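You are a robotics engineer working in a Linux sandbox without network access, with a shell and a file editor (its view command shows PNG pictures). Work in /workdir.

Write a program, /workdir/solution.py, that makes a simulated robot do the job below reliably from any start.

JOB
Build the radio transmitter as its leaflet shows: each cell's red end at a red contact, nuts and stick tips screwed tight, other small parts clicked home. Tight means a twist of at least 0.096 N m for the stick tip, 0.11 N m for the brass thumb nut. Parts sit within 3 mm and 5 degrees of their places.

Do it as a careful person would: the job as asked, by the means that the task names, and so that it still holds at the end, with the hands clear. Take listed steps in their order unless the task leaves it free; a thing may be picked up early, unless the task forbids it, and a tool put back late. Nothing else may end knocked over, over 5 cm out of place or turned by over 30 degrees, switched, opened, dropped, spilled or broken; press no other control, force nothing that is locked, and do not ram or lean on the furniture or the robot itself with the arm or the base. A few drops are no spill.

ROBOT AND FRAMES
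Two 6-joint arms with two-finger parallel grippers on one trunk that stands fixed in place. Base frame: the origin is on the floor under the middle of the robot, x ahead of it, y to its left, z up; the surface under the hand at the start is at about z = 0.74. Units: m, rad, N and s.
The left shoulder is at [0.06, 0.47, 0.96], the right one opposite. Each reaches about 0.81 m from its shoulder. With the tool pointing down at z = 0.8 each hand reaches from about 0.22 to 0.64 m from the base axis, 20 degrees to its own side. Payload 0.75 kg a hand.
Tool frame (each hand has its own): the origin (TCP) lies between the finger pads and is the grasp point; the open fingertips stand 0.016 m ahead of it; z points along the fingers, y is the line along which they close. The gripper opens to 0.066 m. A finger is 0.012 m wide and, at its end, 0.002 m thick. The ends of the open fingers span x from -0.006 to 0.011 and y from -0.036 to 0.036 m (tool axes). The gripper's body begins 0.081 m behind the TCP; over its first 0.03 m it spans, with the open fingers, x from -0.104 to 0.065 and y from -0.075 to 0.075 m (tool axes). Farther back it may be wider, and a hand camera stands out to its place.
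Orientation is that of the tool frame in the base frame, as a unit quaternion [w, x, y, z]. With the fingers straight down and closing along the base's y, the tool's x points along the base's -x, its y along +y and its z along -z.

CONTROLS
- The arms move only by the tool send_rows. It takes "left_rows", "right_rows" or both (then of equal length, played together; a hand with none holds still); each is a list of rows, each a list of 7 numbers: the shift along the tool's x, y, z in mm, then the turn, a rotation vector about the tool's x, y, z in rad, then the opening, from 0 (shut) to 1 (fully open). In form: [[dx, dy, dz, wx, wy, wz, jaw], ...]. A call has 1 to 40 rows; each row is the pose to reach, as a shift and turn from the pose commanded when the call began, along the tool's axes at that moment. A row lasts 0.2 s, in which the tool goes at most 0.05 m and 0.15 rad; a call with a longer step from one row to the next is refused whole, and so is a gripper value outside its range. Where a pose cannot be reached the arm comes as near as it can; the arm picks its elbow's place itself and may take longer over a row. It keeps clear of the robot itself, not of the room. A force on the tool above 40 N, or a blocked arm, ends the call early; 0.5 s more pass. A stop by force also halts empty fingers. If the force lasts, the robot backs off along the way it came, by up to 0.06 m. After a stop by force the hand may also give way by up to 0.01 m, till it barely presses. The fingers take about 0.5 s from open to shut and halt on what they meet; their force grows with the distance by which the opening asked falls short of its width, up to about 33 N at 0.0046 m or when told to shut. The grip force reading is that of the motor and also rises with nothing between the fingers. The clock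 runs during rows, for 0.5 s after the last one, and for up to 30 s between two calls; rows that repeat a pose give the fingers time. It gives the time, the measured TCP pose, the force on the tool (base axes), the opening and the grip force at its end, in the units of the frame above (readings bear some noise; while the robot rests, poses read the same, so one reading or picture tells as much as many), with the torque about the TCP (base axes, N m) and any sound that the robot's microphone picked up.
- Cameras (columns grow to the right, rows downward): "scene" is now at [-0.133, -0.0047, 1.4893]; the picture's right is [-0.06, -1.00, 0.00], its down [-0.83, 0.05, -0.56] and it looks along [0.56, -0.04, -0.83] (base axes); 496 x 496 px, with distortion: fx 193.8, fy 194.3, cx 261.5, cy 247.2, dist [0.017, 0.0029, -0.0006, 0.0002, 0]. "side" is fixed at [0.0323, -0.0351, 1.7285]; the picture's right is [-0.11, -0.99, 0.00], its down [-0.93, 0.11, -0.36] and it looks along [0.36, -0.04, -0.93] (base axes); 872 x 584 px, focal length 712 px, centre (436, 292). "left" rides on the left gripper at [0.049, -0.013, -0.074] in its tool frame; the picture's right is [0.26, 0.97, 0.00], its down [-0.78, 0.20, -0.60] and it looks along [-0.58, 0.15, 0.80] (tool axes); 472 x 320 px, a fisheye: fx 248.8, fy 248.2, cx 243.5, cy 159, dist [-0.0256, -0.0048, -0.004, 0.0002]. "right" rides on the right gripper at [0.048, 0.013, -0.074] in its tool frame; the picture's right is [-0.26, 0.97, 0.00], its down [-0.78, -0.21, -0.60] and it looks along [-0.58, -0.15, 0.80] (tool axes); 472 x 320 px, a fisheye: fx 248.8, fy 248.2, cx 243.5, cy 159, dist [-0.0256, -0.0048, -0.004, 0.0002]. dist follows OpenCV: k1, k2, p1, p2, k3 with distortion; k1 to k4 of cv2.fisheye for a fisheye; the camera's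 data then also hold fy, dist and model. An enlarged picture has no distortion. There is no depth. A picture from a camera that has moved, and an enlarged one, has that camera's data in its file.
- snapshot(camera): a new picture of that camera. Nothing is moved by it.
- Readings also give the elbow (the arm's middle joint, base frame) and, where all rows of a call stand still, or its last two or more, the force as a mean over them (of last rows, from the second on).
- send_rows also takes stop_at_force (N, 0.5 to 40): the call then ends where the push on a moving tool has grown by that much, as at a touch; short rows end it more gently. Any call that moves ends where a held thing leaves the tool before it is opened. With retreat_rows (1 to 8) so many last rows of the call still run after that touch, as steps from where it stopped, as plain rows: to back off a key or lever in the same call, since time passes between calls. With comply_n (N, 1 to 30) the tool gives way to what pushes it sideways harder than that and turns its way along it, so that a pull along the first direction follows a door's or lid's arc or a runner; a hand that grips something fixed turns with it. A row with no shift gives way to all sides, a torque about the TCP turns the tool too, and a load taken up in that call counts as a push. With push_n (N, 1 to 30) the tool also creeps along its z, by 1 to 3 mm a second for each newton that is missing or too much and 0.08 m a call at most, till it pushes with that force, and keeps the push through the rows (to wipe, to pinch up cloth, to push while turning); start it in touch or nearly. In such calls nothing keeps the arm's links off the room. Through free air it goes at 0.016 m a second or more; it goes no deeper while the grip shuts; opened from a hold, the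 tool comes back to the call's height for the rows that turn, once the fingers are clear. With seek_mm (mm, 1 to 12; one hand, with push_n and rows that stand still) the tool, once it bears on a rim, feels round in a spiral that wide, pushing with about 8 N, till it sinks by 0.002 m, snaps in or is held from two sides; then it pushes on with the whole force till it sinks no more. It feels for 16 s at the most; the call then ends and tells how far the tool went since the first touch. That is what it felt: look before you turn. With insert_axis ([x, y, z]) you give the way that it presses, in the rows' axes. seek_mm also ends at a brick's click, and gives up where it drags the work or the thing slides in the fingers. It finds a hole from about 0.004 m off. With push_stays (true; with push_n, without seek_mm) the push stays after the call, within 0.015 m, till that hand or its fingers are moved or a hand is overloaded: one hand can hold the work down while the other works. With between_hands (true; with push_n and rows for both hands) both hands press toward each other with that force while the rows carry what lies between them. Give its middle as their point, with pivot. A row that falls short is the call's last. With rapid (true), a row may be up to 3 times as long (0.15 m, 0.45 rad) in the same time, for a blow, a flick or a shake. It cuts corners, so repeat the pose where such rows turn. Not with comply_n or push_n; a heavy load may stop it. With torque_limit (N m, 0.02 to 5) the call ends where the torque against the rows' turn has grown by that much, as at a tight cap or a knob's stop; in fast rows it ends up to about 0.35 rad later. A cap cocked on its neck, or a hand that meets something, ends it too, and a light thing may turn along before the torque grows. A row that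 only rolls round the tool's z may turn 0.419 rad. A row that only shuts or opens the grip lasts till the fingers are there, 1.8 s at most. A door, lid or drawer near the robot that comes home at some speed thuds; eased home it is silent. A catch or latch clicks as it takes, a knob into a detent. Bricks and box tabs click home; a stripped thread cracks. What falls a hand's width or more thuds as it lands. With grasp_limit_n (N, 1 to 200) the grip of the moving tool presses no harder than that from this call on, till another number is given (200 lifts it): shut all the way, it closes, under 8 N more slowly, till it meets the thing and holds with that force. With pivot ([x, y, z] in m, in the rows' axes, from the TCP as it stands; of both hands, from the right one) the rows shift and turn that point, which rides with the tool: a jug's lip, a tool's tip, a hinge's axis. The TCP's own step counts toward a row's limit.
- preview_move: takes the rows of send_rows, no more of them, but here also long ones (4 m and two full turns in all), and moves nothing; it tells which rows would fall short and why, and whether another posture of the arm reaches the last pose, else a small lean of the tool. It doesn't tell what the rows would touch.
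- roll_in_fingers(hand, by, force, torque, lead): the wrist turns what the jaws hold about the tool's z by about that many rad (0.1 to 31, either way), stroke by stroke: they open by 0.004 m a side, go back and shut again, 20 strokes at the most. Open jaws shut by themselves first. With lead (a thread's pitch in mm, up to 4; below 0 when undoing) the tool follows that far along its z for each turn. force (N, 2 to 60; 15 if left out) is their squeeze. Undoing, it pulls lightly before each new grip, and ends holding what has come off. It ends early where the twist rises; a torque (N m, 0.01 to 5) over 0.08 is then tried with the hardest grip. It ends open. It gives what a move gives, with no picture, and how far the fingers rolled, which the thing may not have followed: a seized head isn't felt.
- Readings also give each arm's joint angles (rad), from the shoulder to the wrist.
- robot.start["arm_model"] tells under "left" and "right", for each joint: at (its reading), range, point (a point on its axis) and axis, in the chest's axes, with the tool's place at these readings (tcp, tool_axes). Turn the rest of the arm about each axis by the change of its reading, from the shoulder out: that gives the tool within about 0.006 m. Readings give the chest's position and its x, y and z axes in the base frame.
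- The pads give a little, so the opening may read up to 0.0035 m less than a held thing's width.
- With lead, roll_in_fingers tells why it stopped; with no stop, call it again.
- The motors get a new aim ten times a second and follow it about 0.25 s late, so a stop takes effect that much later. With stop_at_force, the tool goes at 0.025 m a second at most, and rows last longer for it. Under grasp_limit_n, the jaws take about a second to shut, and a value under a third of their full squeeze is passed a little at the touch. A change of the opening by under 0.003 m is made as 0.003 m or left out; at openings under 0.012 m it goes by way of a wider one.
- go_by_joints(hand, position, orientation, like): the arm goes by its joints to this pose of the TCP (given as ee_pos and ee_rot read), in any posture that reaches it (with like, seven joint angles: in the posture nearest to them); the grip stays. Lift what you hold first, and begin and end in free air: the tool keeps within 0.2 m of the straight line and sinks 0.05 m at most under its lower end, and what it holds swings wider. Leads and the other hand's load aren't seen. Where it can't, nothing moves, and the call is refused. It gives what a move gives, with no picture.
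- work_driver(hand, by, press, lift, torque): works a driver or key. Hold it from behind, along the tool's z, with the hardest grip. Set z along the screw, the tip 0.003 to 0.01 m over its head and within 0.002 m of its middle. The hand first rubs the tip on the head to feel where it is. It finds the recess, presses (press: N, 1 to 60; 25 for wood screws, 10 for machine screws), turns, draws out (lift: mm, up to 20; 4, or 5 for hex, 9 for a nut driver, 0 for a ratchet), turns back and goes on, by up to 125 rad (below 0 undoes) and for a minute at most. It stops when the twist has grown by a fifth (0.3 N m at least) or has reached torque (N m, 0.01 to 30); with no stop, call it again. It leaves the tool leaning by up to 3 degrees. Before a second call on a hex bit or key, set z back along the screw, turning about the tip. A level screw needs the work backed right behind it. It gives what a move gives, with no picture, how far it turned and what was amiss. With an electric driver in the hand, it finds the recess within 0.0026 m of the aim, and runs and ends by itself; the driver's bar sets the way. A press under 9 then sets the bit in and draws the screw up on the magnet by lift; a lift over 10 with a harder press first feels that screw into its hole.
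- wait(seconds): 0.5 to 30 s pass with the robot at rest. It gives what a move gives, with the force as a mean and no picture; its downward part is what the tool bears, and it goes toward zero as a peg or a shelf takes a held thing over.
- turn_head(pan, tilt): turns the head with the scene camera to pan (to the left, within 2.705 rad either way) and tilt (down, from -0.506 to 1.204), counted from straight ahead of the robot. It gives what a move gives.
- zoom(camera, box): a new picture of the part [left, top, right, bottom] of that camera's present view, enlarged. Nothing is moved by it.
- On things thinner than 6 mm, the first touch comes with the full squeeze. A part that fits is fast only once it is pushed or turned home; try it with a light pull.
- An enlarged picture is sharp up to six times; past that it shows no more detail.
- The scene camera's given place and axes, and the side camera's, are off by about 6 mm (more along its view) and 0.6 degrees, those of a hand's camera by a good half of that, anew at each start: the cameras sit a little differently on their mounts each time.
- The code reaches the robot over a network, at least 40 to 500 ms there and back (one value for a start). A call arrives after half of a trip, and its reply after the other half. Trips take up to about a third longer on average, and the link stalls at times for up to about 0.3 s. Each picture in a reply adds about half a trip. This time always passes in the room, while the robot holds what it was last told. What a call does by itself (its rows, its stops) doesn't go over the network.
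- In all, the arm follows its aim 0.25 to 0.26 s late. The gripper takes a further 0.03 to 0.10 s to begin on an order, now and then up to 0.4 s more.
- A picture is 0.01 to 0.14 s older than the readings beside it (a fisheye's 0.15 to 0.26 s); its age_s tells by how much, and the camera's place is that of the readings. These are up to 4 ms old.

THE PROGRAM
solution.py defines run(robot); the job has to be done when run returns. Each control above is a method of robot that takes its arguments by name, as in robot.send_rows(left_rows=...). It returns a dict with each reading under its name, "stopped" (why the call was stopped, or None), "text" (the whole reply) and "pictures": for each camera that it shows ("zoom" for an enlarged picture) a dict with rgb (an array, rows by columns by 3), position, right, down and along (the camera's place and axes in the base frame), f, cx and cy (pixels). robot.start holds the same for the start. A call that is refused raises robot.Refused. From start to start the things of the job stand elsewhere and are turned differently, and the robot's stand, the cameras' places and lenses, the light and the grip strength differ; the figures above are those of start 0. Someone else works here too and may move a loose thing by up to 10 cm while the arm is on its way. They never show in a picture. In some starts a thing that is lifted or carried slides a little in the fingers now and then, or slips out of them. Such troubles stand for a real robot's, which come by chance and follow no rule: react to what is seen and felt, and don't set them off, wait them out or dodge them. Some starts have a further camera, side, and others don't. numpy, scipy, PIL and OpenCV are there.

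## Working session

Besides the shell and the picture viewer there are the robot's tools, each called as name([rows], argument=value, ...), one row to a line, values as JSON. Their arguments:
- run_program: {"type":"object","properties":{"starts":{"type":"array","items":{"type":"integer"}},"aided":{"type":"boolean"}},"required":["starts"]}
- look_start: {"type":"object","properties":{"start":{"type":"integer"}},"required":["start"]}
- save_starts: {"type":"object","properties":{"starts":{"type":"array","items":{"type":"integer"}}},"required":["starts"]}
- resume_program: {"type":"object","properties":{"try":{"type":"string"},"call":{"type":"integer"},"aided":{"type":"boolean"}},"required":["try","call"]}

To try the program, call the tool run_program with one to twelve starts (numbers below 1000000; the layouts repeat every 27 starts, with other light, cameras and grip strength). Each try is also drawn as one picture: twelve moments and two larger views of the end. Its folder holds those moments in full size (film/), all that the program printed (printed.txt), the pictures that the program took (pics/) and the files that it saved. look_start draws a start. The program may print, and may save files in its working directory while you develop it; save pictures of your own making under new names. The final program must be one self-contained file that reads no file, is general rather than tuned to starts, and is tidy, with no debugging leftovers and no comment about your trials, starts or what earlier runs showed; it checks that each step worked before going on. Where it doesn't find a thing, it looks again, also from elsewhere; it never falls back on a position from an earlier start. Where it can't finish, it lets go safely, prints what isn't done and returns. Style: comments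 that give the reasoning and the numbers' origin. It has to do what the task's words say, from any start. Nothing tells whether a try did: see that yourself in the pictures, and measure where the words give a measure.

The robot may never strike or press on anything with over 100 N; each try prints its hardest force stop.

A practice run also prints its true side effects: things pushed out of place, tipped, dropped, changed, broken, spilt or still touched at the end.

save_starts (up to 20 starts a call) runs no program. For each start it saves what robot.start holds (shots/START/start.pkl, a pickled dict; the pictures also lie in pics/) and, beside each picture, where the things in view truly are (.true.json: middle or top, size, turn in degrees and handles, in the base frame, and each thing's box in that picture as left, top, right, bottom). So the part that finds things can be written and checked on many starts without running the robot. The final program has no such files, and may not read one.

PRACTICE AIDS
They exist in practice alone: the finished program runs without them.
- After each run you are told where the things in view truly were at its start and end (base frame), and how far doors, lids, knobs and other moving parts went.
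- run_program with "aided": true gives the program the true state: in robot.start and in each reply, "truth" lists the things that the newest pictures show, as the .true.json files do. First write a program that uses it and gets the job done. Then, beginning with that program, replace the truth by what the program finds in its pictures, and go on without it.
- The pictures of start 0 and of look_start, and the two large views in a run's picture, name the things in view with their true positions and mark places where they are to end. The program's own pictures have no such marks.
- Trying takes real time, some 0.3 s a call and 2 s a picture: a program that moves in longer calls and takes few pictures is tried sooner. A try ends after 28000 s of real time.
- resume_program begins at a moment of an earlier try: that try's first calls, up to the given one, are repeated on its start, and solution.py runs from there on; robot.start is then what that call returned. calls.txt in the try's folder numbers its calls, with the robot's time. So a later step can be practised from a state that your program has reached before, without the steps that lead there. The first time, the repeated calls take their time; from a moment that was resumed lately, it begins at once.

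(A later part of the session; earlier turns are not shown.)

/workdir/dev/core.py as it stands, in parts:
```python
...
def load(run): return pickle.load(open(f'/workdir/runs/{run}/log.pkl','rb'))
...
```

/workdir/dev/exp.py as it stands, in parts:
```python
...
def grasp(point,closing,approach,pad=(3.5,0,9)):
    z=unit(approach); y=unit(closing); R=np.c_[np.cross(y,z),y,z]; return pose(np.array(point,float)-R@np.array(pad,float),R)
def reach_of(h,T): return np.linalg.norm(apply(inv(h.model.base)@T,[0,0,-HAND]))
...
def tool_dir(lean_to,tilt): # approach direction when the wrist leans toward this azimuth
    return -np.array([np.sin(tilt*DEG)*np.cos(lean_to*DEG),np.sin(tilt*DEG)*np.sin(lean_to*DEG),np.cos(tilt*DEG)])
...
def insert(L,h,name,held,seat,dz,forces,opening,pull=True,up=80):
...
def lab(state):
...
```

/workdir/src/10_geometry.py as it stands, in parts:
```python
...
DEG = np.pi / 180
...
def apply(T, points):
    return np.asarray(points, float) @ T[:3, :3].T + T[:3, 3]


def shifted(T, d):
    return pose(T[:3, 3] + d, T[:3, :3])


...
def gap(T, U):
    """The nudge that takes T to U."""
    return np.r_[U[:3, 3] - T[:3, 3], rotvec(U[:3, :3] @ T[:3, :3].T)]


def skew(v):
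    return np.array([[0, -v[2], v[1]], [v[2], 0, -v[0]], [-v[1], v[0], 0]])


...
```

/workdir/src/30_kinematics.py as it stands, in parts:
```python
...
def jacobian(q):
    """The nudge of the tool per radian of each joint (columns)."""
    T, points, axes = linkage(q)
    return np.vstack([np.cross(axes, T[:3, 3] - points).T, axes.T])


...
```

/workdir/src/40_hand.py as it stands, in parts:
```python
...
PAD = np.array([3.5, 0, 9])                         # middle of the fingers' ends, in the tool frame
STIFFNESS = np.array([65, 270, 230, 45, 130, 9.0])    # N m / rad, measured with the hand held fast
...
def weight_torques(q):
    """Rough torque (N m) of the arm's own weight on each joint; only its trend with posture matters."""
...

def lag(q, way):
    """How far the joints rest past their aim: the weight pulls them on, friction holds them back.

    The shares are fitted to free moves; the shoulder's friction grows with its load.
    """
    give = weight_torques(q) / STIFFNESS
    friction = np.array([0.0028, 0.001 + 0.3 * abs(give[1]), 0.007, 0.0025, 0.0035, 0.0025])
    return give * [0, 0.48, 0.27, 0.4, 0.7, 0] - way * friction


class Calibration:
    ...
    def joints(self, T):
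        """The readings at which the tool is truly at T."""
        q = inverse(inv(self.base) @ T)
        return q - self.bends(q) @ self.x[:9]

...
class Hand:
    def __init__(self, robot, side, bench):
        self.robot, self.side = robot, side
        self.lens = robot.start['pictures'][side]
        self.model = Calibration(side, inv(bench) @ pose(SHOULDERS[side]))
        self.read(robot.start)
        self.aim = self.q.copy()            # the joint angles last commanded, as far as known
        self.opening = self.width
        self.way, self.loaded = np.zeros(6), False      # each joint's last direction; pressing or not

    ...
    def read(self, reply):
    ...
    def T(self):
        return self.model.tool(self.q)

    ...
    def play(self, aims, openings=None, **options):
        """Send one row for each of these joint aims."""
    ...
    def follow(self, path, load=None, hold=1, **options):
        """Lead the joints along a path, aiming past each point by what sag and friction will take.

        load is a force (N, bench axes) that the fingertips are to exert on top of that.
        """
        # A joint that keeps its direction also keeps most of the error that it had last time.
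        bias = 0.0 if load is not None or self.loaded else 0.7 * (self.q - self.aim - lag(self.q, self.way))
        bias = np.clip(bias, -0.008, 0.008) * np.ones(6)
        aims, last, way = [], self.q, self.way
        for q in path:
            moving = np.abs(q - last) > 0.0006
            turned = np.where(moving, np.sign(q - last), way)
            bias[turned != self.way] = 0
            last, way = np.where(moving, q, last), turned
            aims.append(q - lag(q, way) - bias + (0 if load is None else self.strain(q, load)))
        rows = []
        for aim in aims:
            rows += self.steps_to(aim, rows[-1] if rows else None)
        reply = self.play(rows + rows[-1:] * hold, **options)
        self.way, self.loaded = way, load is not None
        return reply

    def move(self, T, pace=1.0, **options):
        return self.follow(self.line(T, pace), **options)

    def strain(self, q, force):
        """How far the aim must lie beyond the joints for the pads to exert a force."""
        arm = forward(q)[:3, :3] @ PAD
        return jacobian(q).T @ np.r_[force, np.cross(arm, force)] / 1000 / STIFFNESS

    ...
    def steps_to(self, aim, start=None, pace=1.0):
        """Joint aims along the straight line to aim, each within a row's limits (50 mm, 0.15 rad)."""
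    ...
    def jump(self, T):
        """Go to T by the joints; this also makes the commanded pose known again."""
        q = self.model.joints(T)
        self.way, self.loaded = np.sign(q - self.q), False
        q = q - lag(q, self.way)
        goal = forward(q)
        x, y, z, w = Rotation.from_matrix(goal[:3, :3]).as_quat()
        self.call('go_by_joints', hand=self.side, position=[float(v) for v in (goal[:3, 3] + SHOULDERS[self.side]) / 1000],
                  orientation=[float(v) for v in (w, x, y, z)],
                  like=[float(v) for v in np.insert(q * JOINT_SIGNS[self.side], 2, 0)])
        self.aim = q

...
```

```bash
cd /workdir; cat dev/core.py dev/models.py dev/exp.py; cat solution.py
```

```text
import sys; sys.path.insert(0,'/workdir/dev'); sys.path.insert(0,'/workdir')
import numpy as np, cv2, pickle, time
from dataclasses import dataclass
from scipy.spatial.transform import Rotation
from mont import mont
np.set_printoptions(precision=2,suppress=True,linewidth=200)
for f in ['src/10_geometry.py','src/20_vision.py','src/30_kinematics.py','src/40_hand.py','dev/models.py']: exec(compile(open('/workdir/'+f).read(),f,'exec'))
def load(run): return pickle.load(open(f'/workdir/runs/{run}/log.pkl','rb'))
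def pic(l): return list(l['r']['pictures'].values())[0]
def q2R(q): return Rotation.from_quat([q[1],q[2],q[3],q[0]]).as_matrix()
def orth(R):
    u,s,v=np.linalg.svd(R); return u@v
def mkview(p,origin=(0,0,0),half=0.0):
    return View(p['rgb'],p['f'],p['cx']-half,p['cy']-half,pose(np.array(p['position'])*1000-origin,orth(np.c_[p['right'],p['down'],p['along']])))
def toolpose(r,h,origin=(0,0,0)): return pose(np.array(r[h+'_ee_pos'])*1000-origin,q2R(r[h+'_ee_rot']))
def overlay(v,things,back=None,scale=2,gamma=0.65,crop=None):
    im=(255*(v.rgb[...,::-1]/255.)**gamma).astype(np.uint8)
    im=cv2.resize(im,None,fx=scale,fy=scale,interpolation=cv2.INTER_CUBIC)
    for i,(m,T) in enumerate(things):
        b=Drawing(v,[t for j,t in enumerate(things) if j!=i],back)
        e=Edges(v,m,T,Drawing(v,[(m,T)],b),7,3000)
        if not e.count: continue
        f,s=e.nearest_step(np.zeros(e.count),1.5)
        for p,ff,ss in zip(e.pixels,f,s):
            q=np.round((p+0.5)*scale-0.5).astype(int)
            im[q[1]:q[1]+2,q[0]:q[0]+2]=(0,255,0) if ss>0.35 and abs(ff)<1.3 else (0,0,255)
    return im
def refine(builder,P,groups,fixed=(),iters=4,widths=(2.5,1.8,1.3,1.0,1.0,1.0),sig=1.0,verbose=True):
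    """groups: list of dict(views,T,cov,backs). Returns refined P; T's are updated."""
    names=[k for k in P if k not in fixed]; P=dict(P); P0=dict(P)
    for g in groups: g.setdefault('T0',g['T'])
    for it in range(iters):
        M=Mesh(builder(P)); dE=np.array([(Mesh(builder({**P,k:P[k]+0.01})).ends-M.ends)/0.01 for k in names])
        n=len(names); A=np.eye(n)/sig**2*0.2; b=np.array([P0[k]-P[k] for k in names])/sig**2*0.2; keep=[]; hits=0;cnt=0; ss=0
        w0=widths[min(it,len(widths)-1)]
        for g in groups:
            T=g['T']; pr=np.linalg.inv(g['cov']+1e-12*np.eye(6)); H=pr.copy(); r=pr@gap(T,g['T0']); B=np.zeros((6,n))
            for v,bk in zip(g['views'],g['backs']):
                e=Edges(v,M,T,Drawing(v,[(M,T)],bk),int(max(7,3*w0)),2000)
                if not e.count: continue
                mv,J=e.offsets(T); f,s=e.nearest_step(mv,w0); w=s/(1+(f/(0.7*w0))**2)**2/1.5**2
                dl=dE[:,e.edge,0]*(1-e.share[:,None])+dE[:,e.edge,1]*e.share[:,None]
                Jp=np.einsum('knc,nc->nk',dl@T[:3,:3].T,J[:,:3])
                H+=J.T*w@J; r+=J.T@(w*f); B+=J.T*w@Jp; A+=Jp.T*w@Jp; b+=Jp.T@(w*f)
                ok=(s>0.35)&(abs(f)<1.3); hits+=ok.sum(); cnt+=e.count; ss+=(f[ok]**2).sum()
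            Hi=np.linalg.inv(H); A-=B.T@Hi@B; b-=B.T@Hi@r; keep.append((Hi,r,B))
        d=np.linalg.solve(A,b)*1.0; sd=np.sqrt(np.diag(np.linalg.inv(A)))
        for k,x in zip(names,d): P[k]+=x
        for g,(Hi,r,B) in zip(groups,keep): g['T']=nudged(g['T'],Hi@(r-B@d))
        if verbose: print(it,'match %.3f rms %.3f maxstep %.2f'%(hits/cnt,np.sqrt(ss/hits),abs(d).max()))
    print(', '.join('%s=%.2f%s'%(k,P[k],'' if s<0.1 else '(%.1f)'%s) for k,s in zip(names,sd)))
    return P
JI=[0,1,3,4,5,6]
def chain(am,q):
    """returns joint points, axes (6) and tool pose in base frame (mm)"""
    T=np.eye(4); P=[];A=[]
    for j,qq in zip(JI,q):
        p=np.array(am['point'][j])*1000+[0,0,960]; a=unit(am['axis'][j])
        P.append(apply(T,p)); A.append(T[:3,:3]@a)
        T=T@about(p,rot(a*(qq-am['at'][j])))
    return np.array(P),np.array(A),T@pose(np.array(am['tcp'])*1000+[0,0,960],orth(np.array(am['tool_axes']).T))
def fuse(r,h):
    q=np.array(r[h+'_joint angles'])[JI]*JOINT_SIGNS[h]
    g=gap(forward(q),toolpose(r,h,SHOULDERS[h])); w=np.r_[np.ones(3)/0.2,np.ones(3)/0.0008]
    A=np.vstack([jacobian(q)*w[:,None],np.eye(6)/0.0006])
    return q+np.linalg.lstsq(A,np.r_[g*w,np.zeros(6)],rcond=None)[0]
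def plot(series,w=470,h=260,title='',lines=True):
    im=np.full((h,w,3),255,np.uint8); X=np.concatenate([s[0] for s in series]);Y=np.concatenate([s[1] for s in series])
    x0,x1,y0,y1=X.min(),X.max()+1e-9,Y.min(),Y.max()+1e-9
    f=lambda x,y:(int(35+(x-x0)/(x1-x0)*(w-45)),int(h-20-(y-y0)/(y1-y0)*(h-35)))
    for a,b,ax in((x0,x1,0),(y0,y1,1)):
        st=10**np.floor(np.log10((b-a)/2)); st*=2 if (b-a)/st>10 else 1
        for v in np.arange(np.ceil(a/st)*st,b,st):
            cv2.line(im,f(v,y0) if ax==0 else f(x0,v),f(v,y1) if ax==0 else f(x1,v),(220,220,220)); cv2.putText(im,'%g'%round(v,4),(f(v,y0)[0]-8,h-5) if ax==0 else (1,f(x0,v)[1]+3),0,0.35,(0,0,0))
    for s,c in zip(series,[(200,0,0),(0,0,220),(0,150,0),(0,140,220),(160,0,160),(90,90,90)]*3):
        P=[f(x,y) for x,y in zip(*s)]
        for a,b in zip(P,P[1:]):
            if lines: cv2.line(im,a,b,c)
        for a in P: cv2.circle(im,a,2,c,-1)
    cv2.putText(im,title,(45,12),0,0.45,(0,0,0)); return im
class Spy:
    """robot wrapper that logs"""
    def __init__(s,robot): s.robot=robot; s.start=robot.start; s.Refused=robot.Refused; s.log=[]; s.truth=robot.start.get('truth')
    def __getattr__(s,name):
        def f(**k):
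            r=getattr(s.robot,name)(**k); s.log.append(dict(name=name,k=k,r={a:b for a,b in r.items() if a!='pictures'}))
            if r.get('truth'): s.truth=r['truth']
            return r
        return f
def tool_R(yaw,tilt=0,roll=0): return about_z(yaw*DEG)@about_y(-tilt*DEG)@rot([roll*DEG,0,0])@np.diag([-1.,1,-1])
def true_bench(start):
    aer=[t for t in start['truth'] if t['name']=='transmitter aerial'][0]
    return pose(np.round(np.array(aer['centre'])*1000)-[435,-275,794]+[485,-20,748])
def vdump(v): return dict(rgb=v.rgb,f=v.f,cx=v.centre[0],cy=v.centre[1],T=v.T.copy())
def vload(d): return View(d['rgb'],d['f'],d['cx'],d['cy'],d['T'].copy())
def view_pose(hand,target,dist,yaw,tilt,roll=0,lean=0.3):
    R=tool_R(yaw,tilt,roll); M=pose((0,0,0),R)@hand.model.mount
    return pose(target-dist*(M[:3,:3]@unit([0,-lean,1]))-M[:3,3],R)
def okpose(hand,T,zmin=65):
    q=hand.model.joints(T)
    low=apply(T,[[-104,25,-81],[-104,-25,-81],[65,25,-70],[65,-25,-70],[0,75,-81],[0,-75,-81],[0,36,16],[0,-36,16]])
    return np.all(q>JOINT_LOW+0.1) and np.all(q<JOINT_HIGH-0.1) and q[2]>0.5 and q[4]>0.3 and low[:,2].min()>zmin and low[:,0].max()<140
TABLE_WHITE=(190,195,195)
GREY=(112,128,148); BLACK=(52,54,62); GREEN=(45,125,75); RED=(190,40,40); SILVER=(170,175,185); BRASS=(150,120,45)
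CASE_P=dict(px=132,py=190,pz=4,rim_x=121.,rim_y=179.,rim_w=2,rim_z=9,sx=6.5,sy=52,s_in=47.5,s_w=2,s_z=11,rx=43,r_inx=25,r_iny=37,r_w=2,r_z=9.5,
 dx=-11,d_inx=7.5,d_iny=31,d_w=2,d_z=19,d_in_z=12,pcb_x=15.5,pcb_dx=85,pcb_dy=46,pcb_z=4.3,pot_x=51,pot_y=48,pot_r=4.5,pot_z=33,pot_gr=6,pot_gz=39,pot_cr=3.2,pot_cz=42,pot_sr=2.9,pot_top=51,
 st_x=6,st_y=84.5,st_r=4,st_z=38,st_tr=2.2,st_top=48,cx=-44.5,cy=41,c_in=67,c_w=2.5,c_dx=18,c_z=21,bed_dx=14,bed_z=6,clip_x=10.5,clip_w=2,clip_y=25,clip_dy=8,clip_z=16)
def case_pieces(P):
    P=type('P',(),P)
    o=[block(0,0,P.px,P.py,0,P.pz,BLACK), block(P.pcb_x,0,P.pcb_dx,P.pcb_dy,P.pz,P.pcb_z,GREEN)]
    o+=fence(0,0,P.rim_x,P.rim_y,P.rim_w,P.pz,P.rim_z,BLACK)
    o+=fence(P.rx,0,P.r_inx,P.r_iny,P.r_w,P.pcb_z,P.r_z,BLACK)
    o+=fence(P.dx,0,P.d_inx,P.d_iny,P.d_w,P.pcb_z,P.d_z,BLACK)+[block(P.dx,0,P.d_inx,P.d_iny,P.pcb_z,P.d_in_z,(30,31,36))]
    for s in (1,-1):
        o+=fence(P.sx,s*P.sy,P.s_in,P.s_in,P.s_w,P.pz,P.s_z,BLACK)
        at=(P.pot_x,s*P.pot_y)
        o+=[rod(P.pot_r,P.pz,P.pot_z,BLACK,at),rod(P.pot_gr,P.pot_z,P.pot_gz,GREEN,at),rod(P.pot_sr,P.pot_gz,P.pot_top,SILVER,at)]
        at=(P.st_x,s*P.st_y)
        o+=[rod(P.st_r,P.pz,P.st_z,BRASS,at,sides=6,phase=np.pi/6*1),rod(P.st_tr,P.st_z,P.st_top,SILVER,at)]
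        y=s*P.cy
        o+=[block(P.cx,y,P.bed_dx,P.c_in,P.pz,P.bed_z,BLACK),block(P.cx,y-(P.c_in+P.c_w)/2,P.c_dx,P.c_w,P.pz,P.c_z,RED),block(P.cx,y+(P.c_in+P.c_w)/2,P.c_dx,P.c_w,P.pz,P.c_z,BLACK)]
        o+=[block(P.cx+a*P.clip_x,y+b*P.clip_y,P.clip_w,P.clip_dy,P.pz,P.clip_z,BLACK) for a in (1,-1) for b in (1,-1)]
    return o
BOARD=Mesh([block(-30,0,340,600,-7,0,(140,105,60),GREY)])
def finger_pieces(w):
    o=[]
    for s in (1,-1):
        def rect(x0,x1,t,z):
            y0,y1=sorted((s*w/2,s*(w/2+t))); return ring([[x0,y0],[x1,y0],[x1,y1],[x0,y1]],z)
        o.append(Piece(rect(-25,28,24,-45),rect(-6,11,2.5,16),(40,40,42)))
    return o
CASE_P.update(px=131.89, pz=5.46, rim_x=120.62, rim_y=179.06, rim_w=2.17, rim_z=10.71, sx=6.07, sy=52.15, s_in=47.17, s_w=2.09, s_z=11.58, rx=42.41, r_inx=25.20, r_iny=37.04, r_w=2.14, r_z=11.73, dx=-11.96, d_inx=7, d_iny=31, d_w=2, d_z=21.74, d_in_z=14, pcb_x=15.30, pcb_dx=84.77, pcb_dy=46.28, pcb_z=5.61, pot_x=51.08, pot_y=48.13, pot_r=4.84, pot_z=30, pot_gr=6.57, pot_gz=36, pot_sr=2.34, pot_top=50.74, st_x=6.06, st_y=84.41, st_r=4.31, st_z=36.77, st_tr=1.9, st_top=48.76, cx=-44.01, cy=41.12, c_in=66.37, c_w=2.88, c_dx=17.52, c_z=21.32, bed_dx=13.98, bed_z=8.42, clip_x=10.95, clip_w=2.16, clip_y=25.14, clip_dy=7.38, clip_z=17.37)
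PURPLE=(125,85,200); ORANGE=(250,165,95); GOLD=(205,180,70); BLUE=(75,125,215); WHITE=(235,238,240); LIME=(180,215,160); TEAL=(50,145,145); DARK=(22,24,28); NAVY=(60,100,180)
def rect(x,y,dx,dy,z): return ring(np.array([[-1,-1],[1,-1],[1,1],[-1,1]])*[dx/2,dy/2]+[x,y],z)
def ns(P): return type('P',(),P)
PARTS={}
def part(name,**P):
    def deco(f): PARTS[name]=(lambda Q:f(ns(Q)),P); return f
    return deco
@part('cell',r=9,band=52,top=64.3)
def _(P): return [rod(P.r,0,P.band,PURPLE,bottom=SILVER),rod(P.r,P.band,P.top,RED,top=SILVER)]
@part('stick',w=46,h=27,ro=19,ri=16.3,rz=31,sr=2.8,sz=48,tr=2,top=57)
def _(P): return [block(0,0,P.w,P.w,0,P.h,BLACK),rod(P.ro,P.h,P.rz,SILVER,top=WHITE,sides=32),rod(P.ri,P.rz,P.rz+0.1,BLACK,sides=32),rod(P.sr,P.rz,P.sz,BLACK,sides=12),rod(P.tr,P.sz,P.top,SILVER,sides=12)]
@part('radio',dx=24,dy=36,h=15,c=1.2,hr=4.3,hz=18,pr=3.5,pz=35,tr=2.3,top=43)
def _(P): return [Piece(rect(0,0,P.dx-2*P.c,P.dy-2*P.c,0),rect(0,0,P.dx,P.dy,P.c),ORANGE),block(0,0,P.dx,P.dy,P.c,P.h,ORANGE),rod(P.pr,P.h,P.pz,GOLD,sides=12),rod(P.tr,P.pz,P.top,GOLD,sides=12)]
@part('display',px=6,py=30,pz=9,bx=24,by=42,bz=10.5,wx=21,wy=39,top=19,gx=17,gy=35)
def _(P): return [block(0,0,P.px,P.py,0,P.pz,BLACK),block(0,0,P.bx,P.by,P.pz,P.bz,NAVY),block(0,0,P.wx,P.wy,P.bz,P.top,WHITE),block(0,0,P.gx,P.gy,P.top,P.top+0.05,LIME)]
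@part('nut',r=9.7,h=13,hr=2.6)
def _(P): return [rod(P.r,0,P.h,GOLD),rod(P.hr,-0.05,P.h+0.05,(70,60,30),sides=12)]
@part('knob',r=8.7,h=15,wr=6.4,hr=3)
def _(P): return [rod(P.r,0,P.h,BLUE),rod(P.wr,P.h,P.h+0.2,WHITE),rod(P.hr,-0.05,0,(20,35,70),sides=12)]
@part('tip',r=6.4,kr=6.4,kz=8,h=20,hr=2.8)
def _(P): return [rod(P.r,0,P.kz,RED),rod(P.kr,P.kz,P.h,RED),rod(P.hr,-0.05,0,(60,12,12),sides=12)]
@part('aerial',r=6.2,z1=28,z2=34,r2=4.6,r3=4,top=91)
def _(P): return [rod(P.r,0,P.z1,BLACK),rod(P.r,P.z1,P.z2,BLACK,r1=P.r2),rod(P.r2,P.z2,P.top,BLACK,r1=P.r3)]
@part('cover',dx=132,dy=190,h=32,sx=6,sy=52,sr=18.5,nx=6,ny=84.4,nr=3,px=51,py=48,pr=4.8,ax=42.4,ar=5,wx=-12,wdx=18,wdy=36,tx=-48,tdx=20,tdy=160,hx=10,hdx=18,hdy=12,top=50)
def _(P):
    o=[block(0,0,P.dx,P.dy,0,P.h,WHITE),block(P.tx,0,P.tdx,P.tdy,P.h,P.h+.05,TEAL),block(P.wx,0,P.wdx,P.wdy,P.h,P.h+.05,(70,75,85)),block(P.hx,0,P.hdx,P.hdy,P.h,P.top,BLACK),rod(P.ar,P.h,P.h+.05,DARK,(P.ax,0),sides=12)]
    for s in (1,-1): o+=[rod(P.sr,P.h,P.h+.05,(70,75,85),(P.sx,s*P.sy),sides=32),rod(P.nr,P.h,P.h+.05,(70,75,85),(P.nx,s*P.ny),sides=12),rod(P.pr,P.h,P.h+.05,DARK,(P.px,s*P.py),sides=12)]
    return o
@part('aholder',i=15,w=6,h=12)
def _(P): return fence(0,0,P.i,P.i,P.w,0,P.h,BLACK)
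@part('tholder',i=15,w=3.5,h=6)
def _(P): return fence(0,0,P.i,P.i,P.w,0,P.h,BLACK)
@part('dholder',ix=7,iy=31,w=7,h=8)
def _(P): return fence(0,0,P.ix,P.iy,P.w,0,P.h,BLACK)
def mesh_of(n): return Mesh(PARTS[n][0](PARTS[n][1]))
for n,u in dict(cell=dict(r=9,band=52,top=64.3),stick=dict(w=46,h=29.5,ro=18.3,ri=15.5,rz=34.5,sr=2.8,sz=49.5,tr=2.2),radio=dict(h=16,c=1.5,pr=3.8,pz=35,tr=2.4),
  display=dict(pz=7,bz=8.6,wx=21.4,wy=39.4,gx=17,gy=36),knob=dict(r=9),tip=dict(r=6.4,kr=6.6),aerial=dict(r=6.4,z1=26,z2=34,r2=4.5,r3=3.8),aholder=dict(i=17,w=6,h=12),tholder=dict(i=15,w=4,h=5),dholder=dict(ix=7.4,iy=31.4,w=9,h=8),nut=dict(r=9.85,hr=2.8),
  cover=dict(h=34,sr=19.8,ny=84,nr=3,pr=4.4,ax=42,ar=4.9,wdx=18.3,wdy=37.2,tx=-47,tdx=21.7,tdy=167,hdx=20,hdy=12)).items(): PARTS[n][1].update(u)
CASE_P.update(px=132,py=190,pz=5.5,rim_x=120,rim_y=178.3,rim_w=2.1,rim_z=11.4,sx=6,sy=52,s_in=47,s_w=2.2,s_z=11.5,rx=42,r_inx=25,r_iny=37,r_w=2.1,r_z=11.5,dx=-12,d_inx=8,d_iny=32,d_w=1.6,d_z=23,d_in_z=16,
 pcb_x=15,pcb_dx=84,pcb_dy=46,pcb_z=5.6,pot_x=51,pot_y=48,pot_r=4.9,pot_z=27.4,pot_gr=6.5,pot_gz=33.6,pot_sr=2.9,pot_top=50.4,st_x=6,st_y=84,st_r=4.35,st_z=37,st_tr=2.4,st_top=47.8,cx=-44,cy=41,c_in=66.5,c_w=2.65,c_dx=17.5,c_z=21.4,bed_dx=13.9,bed_z=8.6,clip_x=10.9,clip_w=2,clip_y=25,clip_dy=7.5,clip_z=17.9)
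def finger_pieces(w):
    o=[]
    for s in (1,-1):
        def r(x0,x1,t0,t1,z):
            y0,y1=sorted((s*(w/2+t0),s*(w/2+t1))); return ring([[x0,y0],[x1,y0],[x1,y1],[x0,y1]],z)
        o.append(Piece(r(-17,18,2.5,27,-36),r(-1.5,9,0,2.2,16),(45,45,48)))
        o.append(Piece(r(-25,22,5,42,-81),r(-17,18,2.5,27,-36),(45,45,48)))
    return o
from core import *
import os
class Lab:
    def __init__(s,robot,state=None):
        s.robot=robot=Spy(robot); s.rng=np.random.default_rng(3); s.out=[]
        s.CASE=Mesh(case_pieces(CASE_P))
        s.park={'left':pose([-150,440,260],tool_R(0)),'right':pose([-150,-430,260],tool_R(0))}
        if state:
            S=pickle.load(open(f'/workdir/runs/{state}/state.pkl','rb')); s.bench=S['bench']; s.H={}; s.mem=S['mem']
            for side,d in S['H'].items():
                h=Hand.__new__(Hand); h.__dict__.update(d); h.robot=robot; m=Calibration.__new__(Calibration); m.__dict__.update(d['model']); h.model=m; s.H[side]=h; h.__dict__.setdefault('way',np.zeros(6)); h.__dict__.setdefault('loaded',False)
            s.calls0=S['calls']
        else:
            s.bench=true_bench(robot.start); s.H={k:Hand(robot,k,s.bench) for k in ('left','right')}; s.mem={}; s.calls0=0
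    def save(s):
        n=s.calls0+len(s.robot.log)
        pickle.dump(dict(bench=s.bench,mem=s.mem,calls=n,H={k:{**{a:b for a,b in h.__dict__.items() if a not in('robot','reply')},'model':h.model.__dict__} for k,h in s.H.items()}),open('state.pkl','wb'))
        pickle.dump(dict(out=s.out,log=s.robot.log,H={k:h.model.__dict__ for k,h in s.H.items()}),open('log.pkl','wb')); print('calls',n)
    def keep(s,tag,h,v,**k):
        s.out.append(dict(tag=tag,side=h.side,v=vdump(v),q=h.q.copy(),tool=h.T,width=h.width,**k))
    def locate(s,h,span=230,at=(0,0,15)):
        v=h.look(np.array(at,float),span); F=Mesh(finger_pieces(h.width))
        fit=place_camera(v,s.CASE,h.model.camera_doubt(h.q),Drawing(v,[(BOARD,np.eye(4)),(F,h.T)]))
        err=gap(v.T,fit.T); v.T=fit.T
        fit=place_camera(v,s.CASE,spread(3,1),Drawing(v,[(BOARD,np.eye(4)),(F,v.T@inv(h.model.mount))]),seek=False); v.T=fit.T
        if fit.match>0.55: h.model.learn(h.q,fit.T,fit.cov)
        s.keep('case',h,v,match=fit.match,err=err); return v
    def goto(s,h,target,dist,zmin=65,tilts=(-55,30),lean=0.3):
        for i in range(3000):
            P=view_pose(h,np.array(target,float),dist+i*0.03,s.rng.uniform(-180,180),s.rng.uniform(*tilts),s.rng.uniform(-15,15),lean)
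            if okpose(h,P,zmin): break
        else: return False
        h.jump(P); h.rest(2); return True
    def calibrate(s,n=7,sides=('left','right')):
        for k in s.H: s.H[k].jump(s.park[k])
        s.mem['truth']=s.truth()
        for k in sides:
            h=s.H[k]
            for i in range(n): s.goto(h,(0,0,15),s.rng.uniform(190,240),100); s.locate(h)
            h.jump(s.park[k])
    def truth(s):
        T=s.robot.snapshot(camera='side')['truth']
        return [(t['name'],np.array(t['centre'])*1000-s.bench[:3,3],t['yaw'],t['tilt']) for t in T if t['name'] not in('grey project board','folded club t-shirt','dusting brush','flux jar')]
def between(A,B,s): return nudged(A,gap(A,B)*s)
def glide(h,T,pace=1.0,lag=None,hold=0,**o):
    """straight line from the pose aimed at now to T"""
    lag0=h.q-h.aim if lag is None else lag
    A=h.model.tool(h.aim+lag0); g=gap(A,T)
    n=int(max(np.linalg.norm(g[:3])/40,np.linalg.norm(g[3:])/0.12)/pace)+1
    aims=[h.model.joints(between(A,T,k/n))-lag0 for k in range(1,n+1)]
    return h.play(aims+[aims[-1]]*hold,**o)
def reach(h,T,tol=1.0,ztol=2.5,n=6,verbose=False):
    for i in range(n):
        e=gap(h.T,T)
        if verbose: print('  reach',e[:3],e[3:]/DEG)
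        if np.hypot(*e[:2])<tol and abs(e[2])<ztol: break
        d=h.model.joints(T)-h.q
        h.play(h.steps_to(h.aim+d)+[h.aim+d])
    return gap(h.T,T)
def brief(r): return {k:v for k,v in r.items() if k not in('pictures','truth','text') and not k.startswith(('left_','right_','chest','head'))}
def tail(r): return ' | '.join(l for l in r['text'].split('\n') if not l.startswith(('left_','right_','chest','head','time_s','truth')))[:600]
def st(h,tag,r=None):
    T=h.T; print('%-10s p'%tag,T[:3,3],'F',h.force,'M',h.torque,'w %.1f'%h.width,'gf',h.reply[h.side+'_finger_force'],'lag',np.round((h.q-h.aim)*1000).astype(int), tail(r) if r else '')
HEIGHT=dict(cell=65,stick=57,radio=43,display=19,nut=13,knob=15,tip=20,aerial=92,cover=50)
MESH={n:mesh_of(n) for n in PARTS}
def backdrop(v,h,extra=()): return Drawing(v,[(BOARD,np.eye(4)),(Mesh(finger_pieces(h.width)),h.T)]+list(extra))
def grasp(point,closing,approach,pad=(3.5,0,9)):
    z=unit(approach); y=unit(closing); R=np.c_[np.cross(y,z),y,z]; return pose(np.array(point,float)-R@np.array(pad,float),R)
def reach_of(h,T): return np.linalg.norm(apply(inv(h.model.base)@T,[0,0,-HAND]))
def survey(L,h,name,cands,n=2,cov=None,zmin=100):
    c=apply(cands[0],[0,0,HEIGHT[name]/2]); V=[];K=[]
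    for i in range(n):
        assert L.goto(h,c,190 if name=='cover' else 180,zmin,tilts=(-55,10)); v=h.look(c,210 if name=='cover' else HEIGHT[name]+50); V.append(v); K.append(backdrop(v,h)); L.keep(name,h,v)
    fits=[align(V,MESH[name],T,spread(2.5,3) if cov is None else cov,K) for T in cands]; f=max(fits,key=lambda f:f.match)
    print('survey',name,[round(float(g.match),2) for g in fits],f.T[:3,3],f.T[:3,2]); return f.T
def inhand(L,h,name,held,cov=None,extra=()):
    c=apply(h.T@held,[0,0,HEIGHT[name]/2]); v=h.look(c,200 if name=='cover' else HEIGHT[name]+35); T=h.T
    f=align([v],MESH[name],T@held,spread([1.2,0.4,1.2],[1,3,1],T[:3,:3]) if cov is None else cov,[backdrop(v,h,extra)])
    new=inv(T)@f.T; g=gap(held,new); print('inhand %.2f n%d'%(f.match,f.count),g[:3],g[3:]/DEG,'sd',np.sqrt(np.diag(f.cov))[:3]); L.keep('inhand',h,v,T=f.T,name=name); return new
def snap(L,h,tag,c,span=90): L.keep(tag,h,h.look(np.array(c,float),span))
def pick(L,h,name,Tp,G,opening,up=70,**o):
    P=Tp@G; print('pick reach %.0f'%reach_of(h,P),h.model.joints(P))
    h.jump(shifted(P,[0,0,up])); h.set_jaws(opening); glide(h,shifted(P,[0,0,20]),hold=1); reach(h,shifted(P,[0,0,15]),1.0,4)
    glide(h,shifted(P,[0,0,2]),0.3,hold=1); e=reach(h,P,1.2,1.5,3); print('at grasp',e[:3])
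    r=h.set_jaws(0,3,**o); st(h,'closed',r); held=inv(h.T)@Tp
    glide(h,shifted(P,[0,0,up]),0.6,hold=1); return held
def tail(r): return ' | '.join(l for l in r['text'].split('\n') if not l.startswith(('left_','right_','chest','head','time_s','truth','right joints','left joints','stops so')))[:600]
def sp(h,held,seat,tag,r=None):
    g=gap(seat,h.T@held); print('%-8s'%tag,g[:3],g[3:]/DEG,'F',h.force,'M',h.torque,'w %.1f'%h.width,tail(r) if r else '')
def hover(L,h,held,seat,dz,up=60):
    P=seat@inv(held); print('place reach %.0f'%reach_of(h,P),h.model.joints(P))
    h.jump(shifted(P,[0,0,up])); glide(h,shifted(P,[0,0,dz+6]),0.6,hold=1); reach(h,shifted(P,[0,0,dz]),0.8,2.5,8); sp(h,held,seat,'hover')
def down(h,held): return [float(v) for v in -forward(h.aim)[2,:3]]
def away(L,h,opening,up=70):
    r=h.set_jaws(opening,3); st(h,'opened',r); glide(h,shifted(h.T,[0,0,up]),0.6,lag=h.droop(h.q),hold=1)
def tool_dir(lean_to,tilt): # approach direction when the wrist leans toward this azimuth
    return -np.array([np.sin(tilt*DEG)*np.cos(lean_to*DEG),np.sin(tilt*DEG)*np.sin(lean_to*DEG),np.cos(tilt*DEG)])
STIFF=np.array([65,270,230,45,130,9.])
def lean(h,F,at,M=(0,0,0)):
    """aim offset that makes the tool exert force F (bench axes) at the point"""
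    T=h.T; w=np.r_[np.array(F,float)/1000,np.cross(np.array(at)-T[:3,3],F)/1000+M]
    return jacobian(h.q).T@w/STIFF
def lag_down(h): return np.array([0,0.010,0.004,0,0.003,0])
def press(h,held,seat,F,dz=None,rows=3):
    z=(h.T@held)[2,3]-seat[2,3] if dz is None else dz
    goal=h.model.joints(shifted(seat,[0,0,z])@inv(held))-h.lag0+lean(h,[0,0,-F],h.T[:3,3]+h.T[:3,:3]@[3.5,0,9])
    return h.play([h.aim+(goal-h.aim)*min(1,(k+1)/(rows-1)) for k in range(rows)])
def unload(h): return h.play([h.aim+(h.q-h.droop(h.q)-h.aim)*s for s in (0.5,1,1)])
def case_at(L,h,span=200,extra=()):
    v=h.look(np.array([0,0,15.]),span); f=align([v],L.CASE,np.eye(4),spread([3,3,.4],[.1,.1,2]),[backdrop(v,h,extra)]); print('case %.2f'%f.match,gap(np.eye(4),f.T)*[1,1,1,57,57,57]); return f.T
def best_G(h,Tp,seat,point,closing,approach,pad=(3.5,0,9),flip=None):
    Gs=[grasp(point,s*np.array(closing,float),approach,pad) for s in (1,-1)]
    if flip is not None: return Gs[flip]
    return min(Gs,key=lambda G:max(abs(h.model.joints(T@G)[5]) for T in (Tp,seat)))

def descend(h,P,top,bottom,step=3.0,log=None):
    h.move(shifted(P,[0,0,top]),0.6)
    for z in np.linspace(top,bottom,int(np.ceil((top-bottom)/step))+1)[1:]:
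        h.move(shifted(P,[0,0,z]))
        if log is not None: log.append(gap(shifted(P,[0,0,z]),h.T)[:3])
def pick(L,h,name,Tp,G,opening,up=70,**o):
    P=Tp@G; print('pick reach %.0f'%reach_of(h,P),h.model.joints(P))
    h.jump(shifted(P,[0,0,up])); h.set_jaws(opening); log=[]; descend(h,P,22,0,5.5,log); print('at grasp',np.array(log).round(1).tolist())
    r=h.set_jaws(0,3,**o); held=inv(h.T)@Tp; print('w %.1f'%h.width,tail(r))
    h.move(shifted(P,[0,0,up]),0.6); return held
def hover(L,h,held,seat,dz,up=60):
    P=seat@inv(held); print('place reach %.0f'%reach_of(h,P),h.model.joints(P))
    h.jump(shifted(P,[0,0,up])); log=[]; descend(h,P,dz+10,dz,2.5,log); print('hover',np.array(log).round(1).tolist())
def press(h,held,seat,F,dz=None,ahead=0.5):
    z=(h.T@held)[2,3]-seat[2,3]-ahead if dz is None else dz
    return h.move(shifted(seat,[0,0,z])@inv(held),load=np.array([0,0,-F]),hold=2)
def away(L,h,opening,up=70):
    h.relax(); r=h.set_jaws(opening,3); print('opened',tail(r)); h.move(shifted(h.T,[0,0,up]),0.6)
def insert(L,h,name,held,seat,dz,forces,opening,pull=True,up=80):
    hover(L,h,held,seat,dz,up)
    for z in np.arange(dz-2.5,-2,-2.5):
        r=h.move(shifted(seat,[0,0,z])@inv(held)); sp(h,held,seat,'z%d'%z,r)
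        if gap(seat,h.T@held)[2]>z+2: break
    for n in forces:
        r=press(h,held,seat,n); sp(h,held,seat,'push%d'%n,r)
    h.relax(); held=inhand(L,h,name,held); sp(h,held,seat,'unload')
    if pull:
        for z in (2,4):
            r=h.move(shifted(seat,[0,0,z])@inv(held)); sp(h,held,seat,'pull%d'%z,r)
        snap(L,h,'pulled',seat[:3,3]+[0,0,10]); h.move(seat@inv(held)); r=press(h,held,seat,forces[-1]); sp(h,held,seat,'push',r)
    away(L,h,opening); snap(L,h,'after',seat[:3,3]+[0,0,10])
Ly=lambda y:about_z(y*DEG)@about_y(np.pi/2)
def lab(state):
    def deco(f):
        def run(robot):
            L=Lab(robot,state)
            try: f(L)
            finally: L.save()
        return run
    return deco
import sys; sys.path.insert(0,'/workdir/dev')
from exp import *
@lab('013_start1')
def run(L):
    h=L.H['left']
    Tp=survey(L,h,'cell',[pose(np.array([-154,107,9])-32.5*Ly(y)[:,2],Ly(y)) for y in (-3,177)]); Tp=pose(Tp[:3,3],Ly(np.arctan2(Tp[1,2],Tp[0,2])/DEG))
    seat=pose([-44,41+32.5,17.6],Ly(-90))
    G=best_G(h,Tp,seat,[0,0,32.5],[0,1,0],[np.cos(10*DEG),0,np.sin(10*DEG)],(3.5,0,11))
    held=pick(L,h,'cell',Tp,G,36,90); held=inhand(L,h,'cell',held)
    insert(L,h,'cell',held,seat,16,(4,8,12,16,20,25,30),26)
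    h.jump(L.park['left'])
    h=L.H['right']
    Tp=survey(L,h,'display',[pose([-128,-199,0],about_z(-56*DEG))]); seat=pose([-12,0,16])
    G=best_G(h,Tp,seat,[0,0,14],[1,0,0],tool_dir(-90,25),(3.5,0,11))
    held=pick(L,h,'display',Tp,G,40,90); held=inhand(L,h,'display',held)
    insert(L,h,'display',held,seat,11,(4,8,12,16,20,25,30),32)
    h.jump(L.park['right'])
    print([t for t in L.truth() if 'cell' in t[0] or 'case' in t[0] or 'disp' in t[0]])
```

View /workdir/start0/pics/000_side.png

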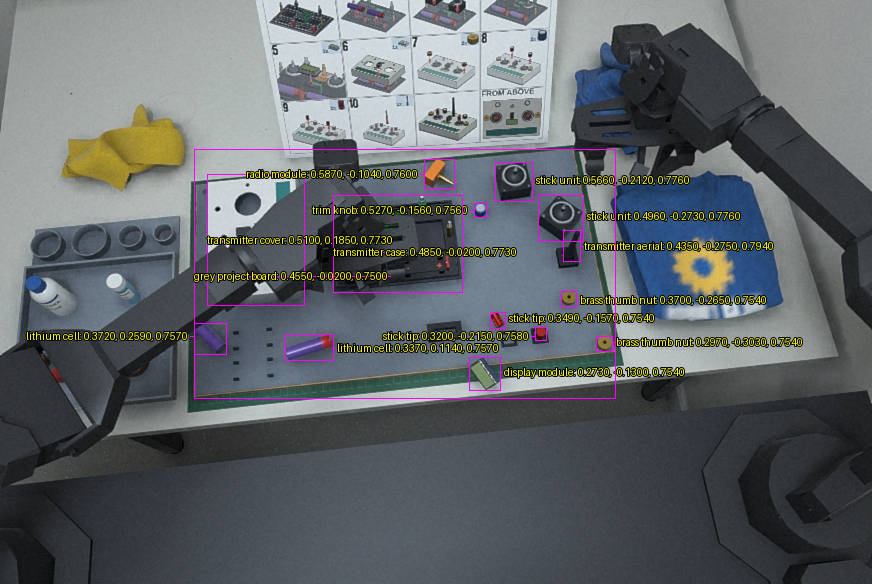

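```bash
cd /workdir; cat dev/show.py dev/sheet.py mont.py show_truth.py; python3 show_truth.py 1; ls runs; ls runs/019_start1 2>/dev/null
```

```text
import sys; sys.path.insert(0,'/workdir/dev')
from exp import *
run=sys.argv[1]; out=load(run)['out']; ims=[]; CASE=Mesh(case_pieces(CASE_P))
skip=sys.argv[4].split(',') if len(sys.argv)>4 else ['case']
for i,o in enumerate(out):
    if o['tag'] in skip: continue
    v=vload(o['v']); F=(Mesh(finger_pieces(o['width'])),o['tool'])
    if 'T' in o: im=overlay(v,[(MESH[o['name']],o['T'])],Drawing(v,[(BOARD,np.eye(4)),F]),1)
    else: im=(255*(v.rgb[...,::-1]/255.)**0.65).astype(np.uint8).copy()
    cv2.putText(im,'%d %s'%(i,o['tag'][-16:]),(5,22),0,0.8,(0,255,255),2); ims.append(im)
mont(ims,int(sys.argv[2]),'/tmp/m1.png',int(sys.argv[3]))
import sys; sys.path.insert(0,'/workdir/dev')
from core import *
# sheet.py run tagfilter cols width
run=sys.argv[1]; L=load(run); out=L['out']; ims=[]
for i,o in enumerate(out):
    if any(f in o['tag'] for f in sys.argv[2].split(',')):
        im=o['v']['rgb'][...,::-1]; im=(255*(im/255.)**0.75).astype(np.uint8).copy(); cv2.putText(im,'%d %s'%(i,o['tag'][-16:]),(5,22),0,0.8,(0,255,255),2); ims.append(im)
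mont(ims,int(sys.argv[3]),sys.argv[5] if len(sys.argv)>5 else '/tmp/m1.png',int(sys.argv[4])); print(len(ims))
import sys,cv2,numpy as np
def mont(ims,cols,out,w=None):
    ims=[cv2.imread(i) if isinstance(i,str) else i for i in ims]
    if w: ims=[cv2.resize(i,(w,round(i.shape[0]*w/i.shape[1])),interpolation=cv2.INTER_AREA if i.shape[1]>w else cv2.INTER_CUBIC) for i in ims]
    H=max(i.shape[0] for i in ims);W=max(i.shape[1] for i in ims)
    rows=(len(ims)+cols-1)//cols
    M=np.zeros((H*rows,W*cols,3),np.uint8)
    for k,i in enumerate(ims): M[k//cols*H:k//cols*H+i.shape[0],k%cols*W:k%cols*W+i.shape[1]]=i
    cv2.imwrite(out,M)
if __name__=='__main__':
    mont(sys.argv[4:],int(sys.argv[2]),sys.argv[1],int(sys.argv[3]) or None)
import json,sys,glob,pickle,numpy as np
def things(s):
    out=[]
    for f in glob.glob(f'shots/{s}/pics/*.true.json'):
        for t in json.load(open(f))['things']:
            if not any(o['name']==t['name'] and o['centre']==t['centre'] for o in out): out.append(t)
    return sorted(out,key=lambda t:t['name'])
if __name__=='__main__':
  for s in sys.argv[1:]:
    st=pickle.load(open(f'shots/{s}/start.pkl','rb'))
    print('START',s,list(st['pictures']),st['left_ee_pos'],st['right_ee_pos'],st['chest position'], st['head pan, tilt'])
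    for t in things(s): print('  ',t['name'],t['centre'],t['size'],t['yaw'],t['tilt'],t['foot_top_z'],{k:v for k,v in t.items() if k not in('name','centre','size','yaw','tilt','foot_top_z','box')} or '')
START 1 ['scene', 'right', 'left', 'side'] [0.283, 0.0564, 1.0598] [0.4089, -0.2704, 1.0014] [-0.0, 0.0002, 0.96] [0.089, 0.922]
   brass thumb nut [0.34, -0.299, 0.754] [0.02, 0.02, 0.013] -76.0 0 [0.748, 0.761] 
   brass thumb nut [0.475, -0.287, 0.754] [0.02, 0.02, 0.013] -162.0 0 [0.748, 0.761] 
   display module [0.357, -0.219, 0.757] [0.042, 0.024, 0.019] 34.0 0 [0.748, 0.767] 
   folded club t-shirt [0.43, -0.468, 0.771] [0.215, 0.244, 0.021] -89.0 0 [0.761, 0.781] 
   folded club t-shirt [0.438, -0.463, 0.75] [0.215, 0.244, 0.021] -91.0 0 [0.738, 0.762] 
   lithium cell [0.286, 0.205, 0.757] [0.065, 0.018, 0.018] 4.0 0 [0.748, 0.766] 
   lithium cell [0.331, 0.087, 0.757] [0.065, 0.018, 0.018] -3.0 0 [0.748, 0.766] 
   radio module [0.513, -0.147, 0.76] [0.036, 0.024, 0.043] 124.0 90 [0.748, 0.772] 
   stick tip [0.32, -0.17, 0.758] [0.013, 0.013, 0.02] -90.0 0 [0.748, 0.768] 
   stick tip [0.431, -0.189, 0.755] [0.013, 0.013, 0.02] 29.0 90 [0.748, 0.761] 
   stick unit [0.595, -0.07, 0.776] [0.046, 0.046, 0.057] -98.0 0 [0.748, 0.805] 
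   stick unit [0.592, -0.288, 0.776] [0.046, 0.046, 0.057] -64.0 0 [0.748, 0.805] 
   transmitter aerial [0.435, -0.275, 0.794] [0.013, 0.013, 0.092] -90.0 0 [0.748, 0.84] 
   transmitter cover [0.51, 0.185, 0.773] [0.19, 0.132, 0.05] 0.0 0 [0.748, 0.798] 
   trim knob [0.594, -0.137, 0.756] [0.018, 0.018, 0.015] -74.0 0 [0.748, 0.763] 
   trim knob [0.571, -0.22, 0.756] [0.018, 0.018, 0.015] -157.0 0 [0.748, 0.763] 
003_start0
005_start0
006_start0
006_start1
006_start27
007_start0
008_start0
009_start0
010_start0
011_start0
012_start1
013_start1
013_start4
014_start1
015_start1
016_start1
017_start1
018_start1
019_start1
calls.txt
film
film.png
log.pkl
pics
printed.txt
solution.py
state.pkl
```

```bash
cd /workdir; python3 - <<'E'
import re
s=open('src/40_hand.py').read()
s=s.replace('''def lag(q, way):
    """How far the joints rest past their aim: the weight pulls them on, friction holds them back.

    The shares are fitted to free moves; the shoulder's friction grows with its load.
    """
    give = weight_torques(q) / STIFFNESS
    friction = np.array([0.0028, 0.001 + 0.3 * abs(give[1]), 0.007, 0.0025, 0.0035, 0.0025])
    return give * [0, 0.48, 0.27, 0.4, 0.7, 0] - way * friction
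''','''def sag_and_friction(q):
    """How far weight pulls each joint past its aim, and how far friction can hold it back (rad).

    The shares are fitted to free moves; the shoulder's friction grows with its load.
    """
    give = weight_torques(q) / STIFFNESS
    return (give * [0, 0.48, 0.27, 0.4, 0.7, 0],
            np.array([0.0028, 0.001 + 0.3 * abs(give[1]), 0.007, 0.0025, 0.0035, 0.0025]))


def lag(q, way):
    """Where the joints rest, counted from their aim, after moving in these directions."""
    sag, friction = sag_and_friction(q)
    return sag - way * friction
''')
s=s.replace('''    def strain(self, q, force):''','''    def inch(self, T, point=PAD, **options):
        """One fine step that brings a point of the tool to where it lies at pose T.

        A joint that turns back must first cross its friction's dead band, whose width is known only
        roughly. So small errors go to the joints that can take them best, at the cost of a slight tilt.
        """
        here, (sag, friction) = self.T, sag_and_friction(self.q)
        rate = jacobian(self.q)
        rate[:3] -= skew(here[:3, :3] @ point) @ rate[3:]
        weight = np.r_[1 / 0.25, 1 / 0.25, 1 / 0.5, np.full(3, 1 / 0.012)]
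        rate, miss = rate * weight[:, None], np.r_[apply(T, point) - apply(here, point), gap(here, T)[3:]] * weight
        slack = np.where(self.way != 0, self.way * friction, np.clip(self.aim + sag - self.q, -friction, friction))
        choices = []
        for free in itertools.product((0, 1), repeat=6):
            some = rate * free
            step = np.linalg.solve(some.T @ some + np.eye(6) / 0.05 ** 2, some.T @ miss)
            kick = (np.sign(step) * friction - slack) * free
            doubt = (0.25 * np.abs(kick) + 0.1 * np.abs(step)) * np.linalg.norm(rate, axis=0)
            choices.append((np.sum((some @ step - miss) ** 2) + doubt @ doubt, step, kick))
        _, step, kick = min(choices, key=lambda choice: choice[0])
        before = self.q
        aim = self.aim + step + 0.8 * kick + sag - sag_and_friction(self.q + step)[0]
        reply = self.play(self.steps_to(aim, pace=0.25) + [aim], **options)
        moved = self.q - before
        self.way = np.where(np.abs(moved) > 0.0007, np.sign(moved), np.where(step == 0, self.way, 0))
        return reply

    def strain(self, q, force):''')
s=s.replace('''        reply = self.play(rows + rows[-1:] * hold, **options)
        self.way, self.loaded = way, load is not None''','''        reply = self.play(rows + rows[-1:] * hold, **options)
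        self.way, self.loaded = way * (np.abs(self.q - before) > 0.01), load is not None''')
s=s.replace('''        # A joint that keeps its direction also keeps most of the error that it had last time.
        bias = 0.0 if load is not None or self.loaded else 0.7 * (self.q - self.aim - lag(self.q, self.way))
        bias = np.clip(bias, -0.008, 0.008) * np.ones(6)
        aims, last, way = [], self.q, self.way
        for q in path:
            moving = np.abs(q - last) > 0.0006
            turned = np.where(moving, np.sign(q - last), way)
            bias[turned != self.way] = 0
            last, way = np.where(moving, q, last), turned
            aims.append(q - lag(q, way) - bias + (0 if load is None else self.strain(q, load)))''','''        aims, before, last, way = [], self.q, self.q, self.way
        for q in path:
            way, last = np.clip((q - last) / 0.002, -1, 1), q
            aims.append(q - lag(q, way) + (0 if load is None else self.strain(q, load)))''')
s=s.replace("self.way, self.loaded = way * (np.abs(self.q - before) > 0.01), load is not None","self.way = np.sign(way) * (np.abs(self.q - before) > 0.01)")
s=s.replace("self.way, self.loaded = np.zeros(6), False      # each joint's last direction; pressing or not","self.way = np.zeros(6)              # each joint's last direction, 0 where it is not known")
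s=s.replace("self.way, self.loaded = np.zeros(6), False","self.way = np.zeros(6)")
s=s.replace('''        self.way, self.loaded = np.sign(q - self.q), False
        q = q - lag(q, self.way)''','''        q, self.way = q - lag(q, np.sign(q - self.q)), np.zeros(6)''')
open('src/40_hand.py','w').write(s)
s=open('dev/core.py').read()
s=s.replace("import numpy as np, cv2, pickle, time","import numpy as np, cv2, pickle, time, itertools")
open('dev/core.py','w').write(s)
E
cat > solution.py <<'E'
import sys; sys.path.insert(0,'/workdir/dev')
from exp import *
@lab('013_start1')
def run(L):
    rng=np.random.default_rng(1)
    for side,p,az,tilt in [('right',(-12,0,90),-125,25),('right',(42,0,90),-130,28),('right',(6,-84,90),-130,0),('right',(-100,-200,60),-130,0),('left',(51,48,100),135,15),('left',(6,84,100),135,0),('left',(-44,-41,80),130,25),('left',(-150,150,60),130,0)]:
        h=L.H[side]
        if side=='left' and L.H['right'].T[1,3]>-400: L.H['right'].jump(L.park['right'])
        d=tool_dir(az,tilt); cl=np.cross(d,tool_dir(az,tilt+10))
        P=min([grasp(p,s*cl,d) for s in (1,-1)],key=lambda T:abs(h.model.joints(T)[5]))
        h.jump(shifted(P,[0,0,60])); h.move(shifted(P,[0,0,18]),0.5); o=[gap(shifted(P,[0,0,18]),h.T)[:3]]
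        for z in (15,12,9,6,4,2,0,0,0):
            h.inch(shifted(P,[0,0,z])); o.append(apply(h.T,PAD)-apply(P,PAD)-[0,0,z])
        print(side,'%.0f'%reach_of(h,P),gap(P,h.T)[3:]/DEG,' '.join('(%.1f %.1f %.1f)'%tuple(e) for e in o))
E
```

```text
(no output)
```

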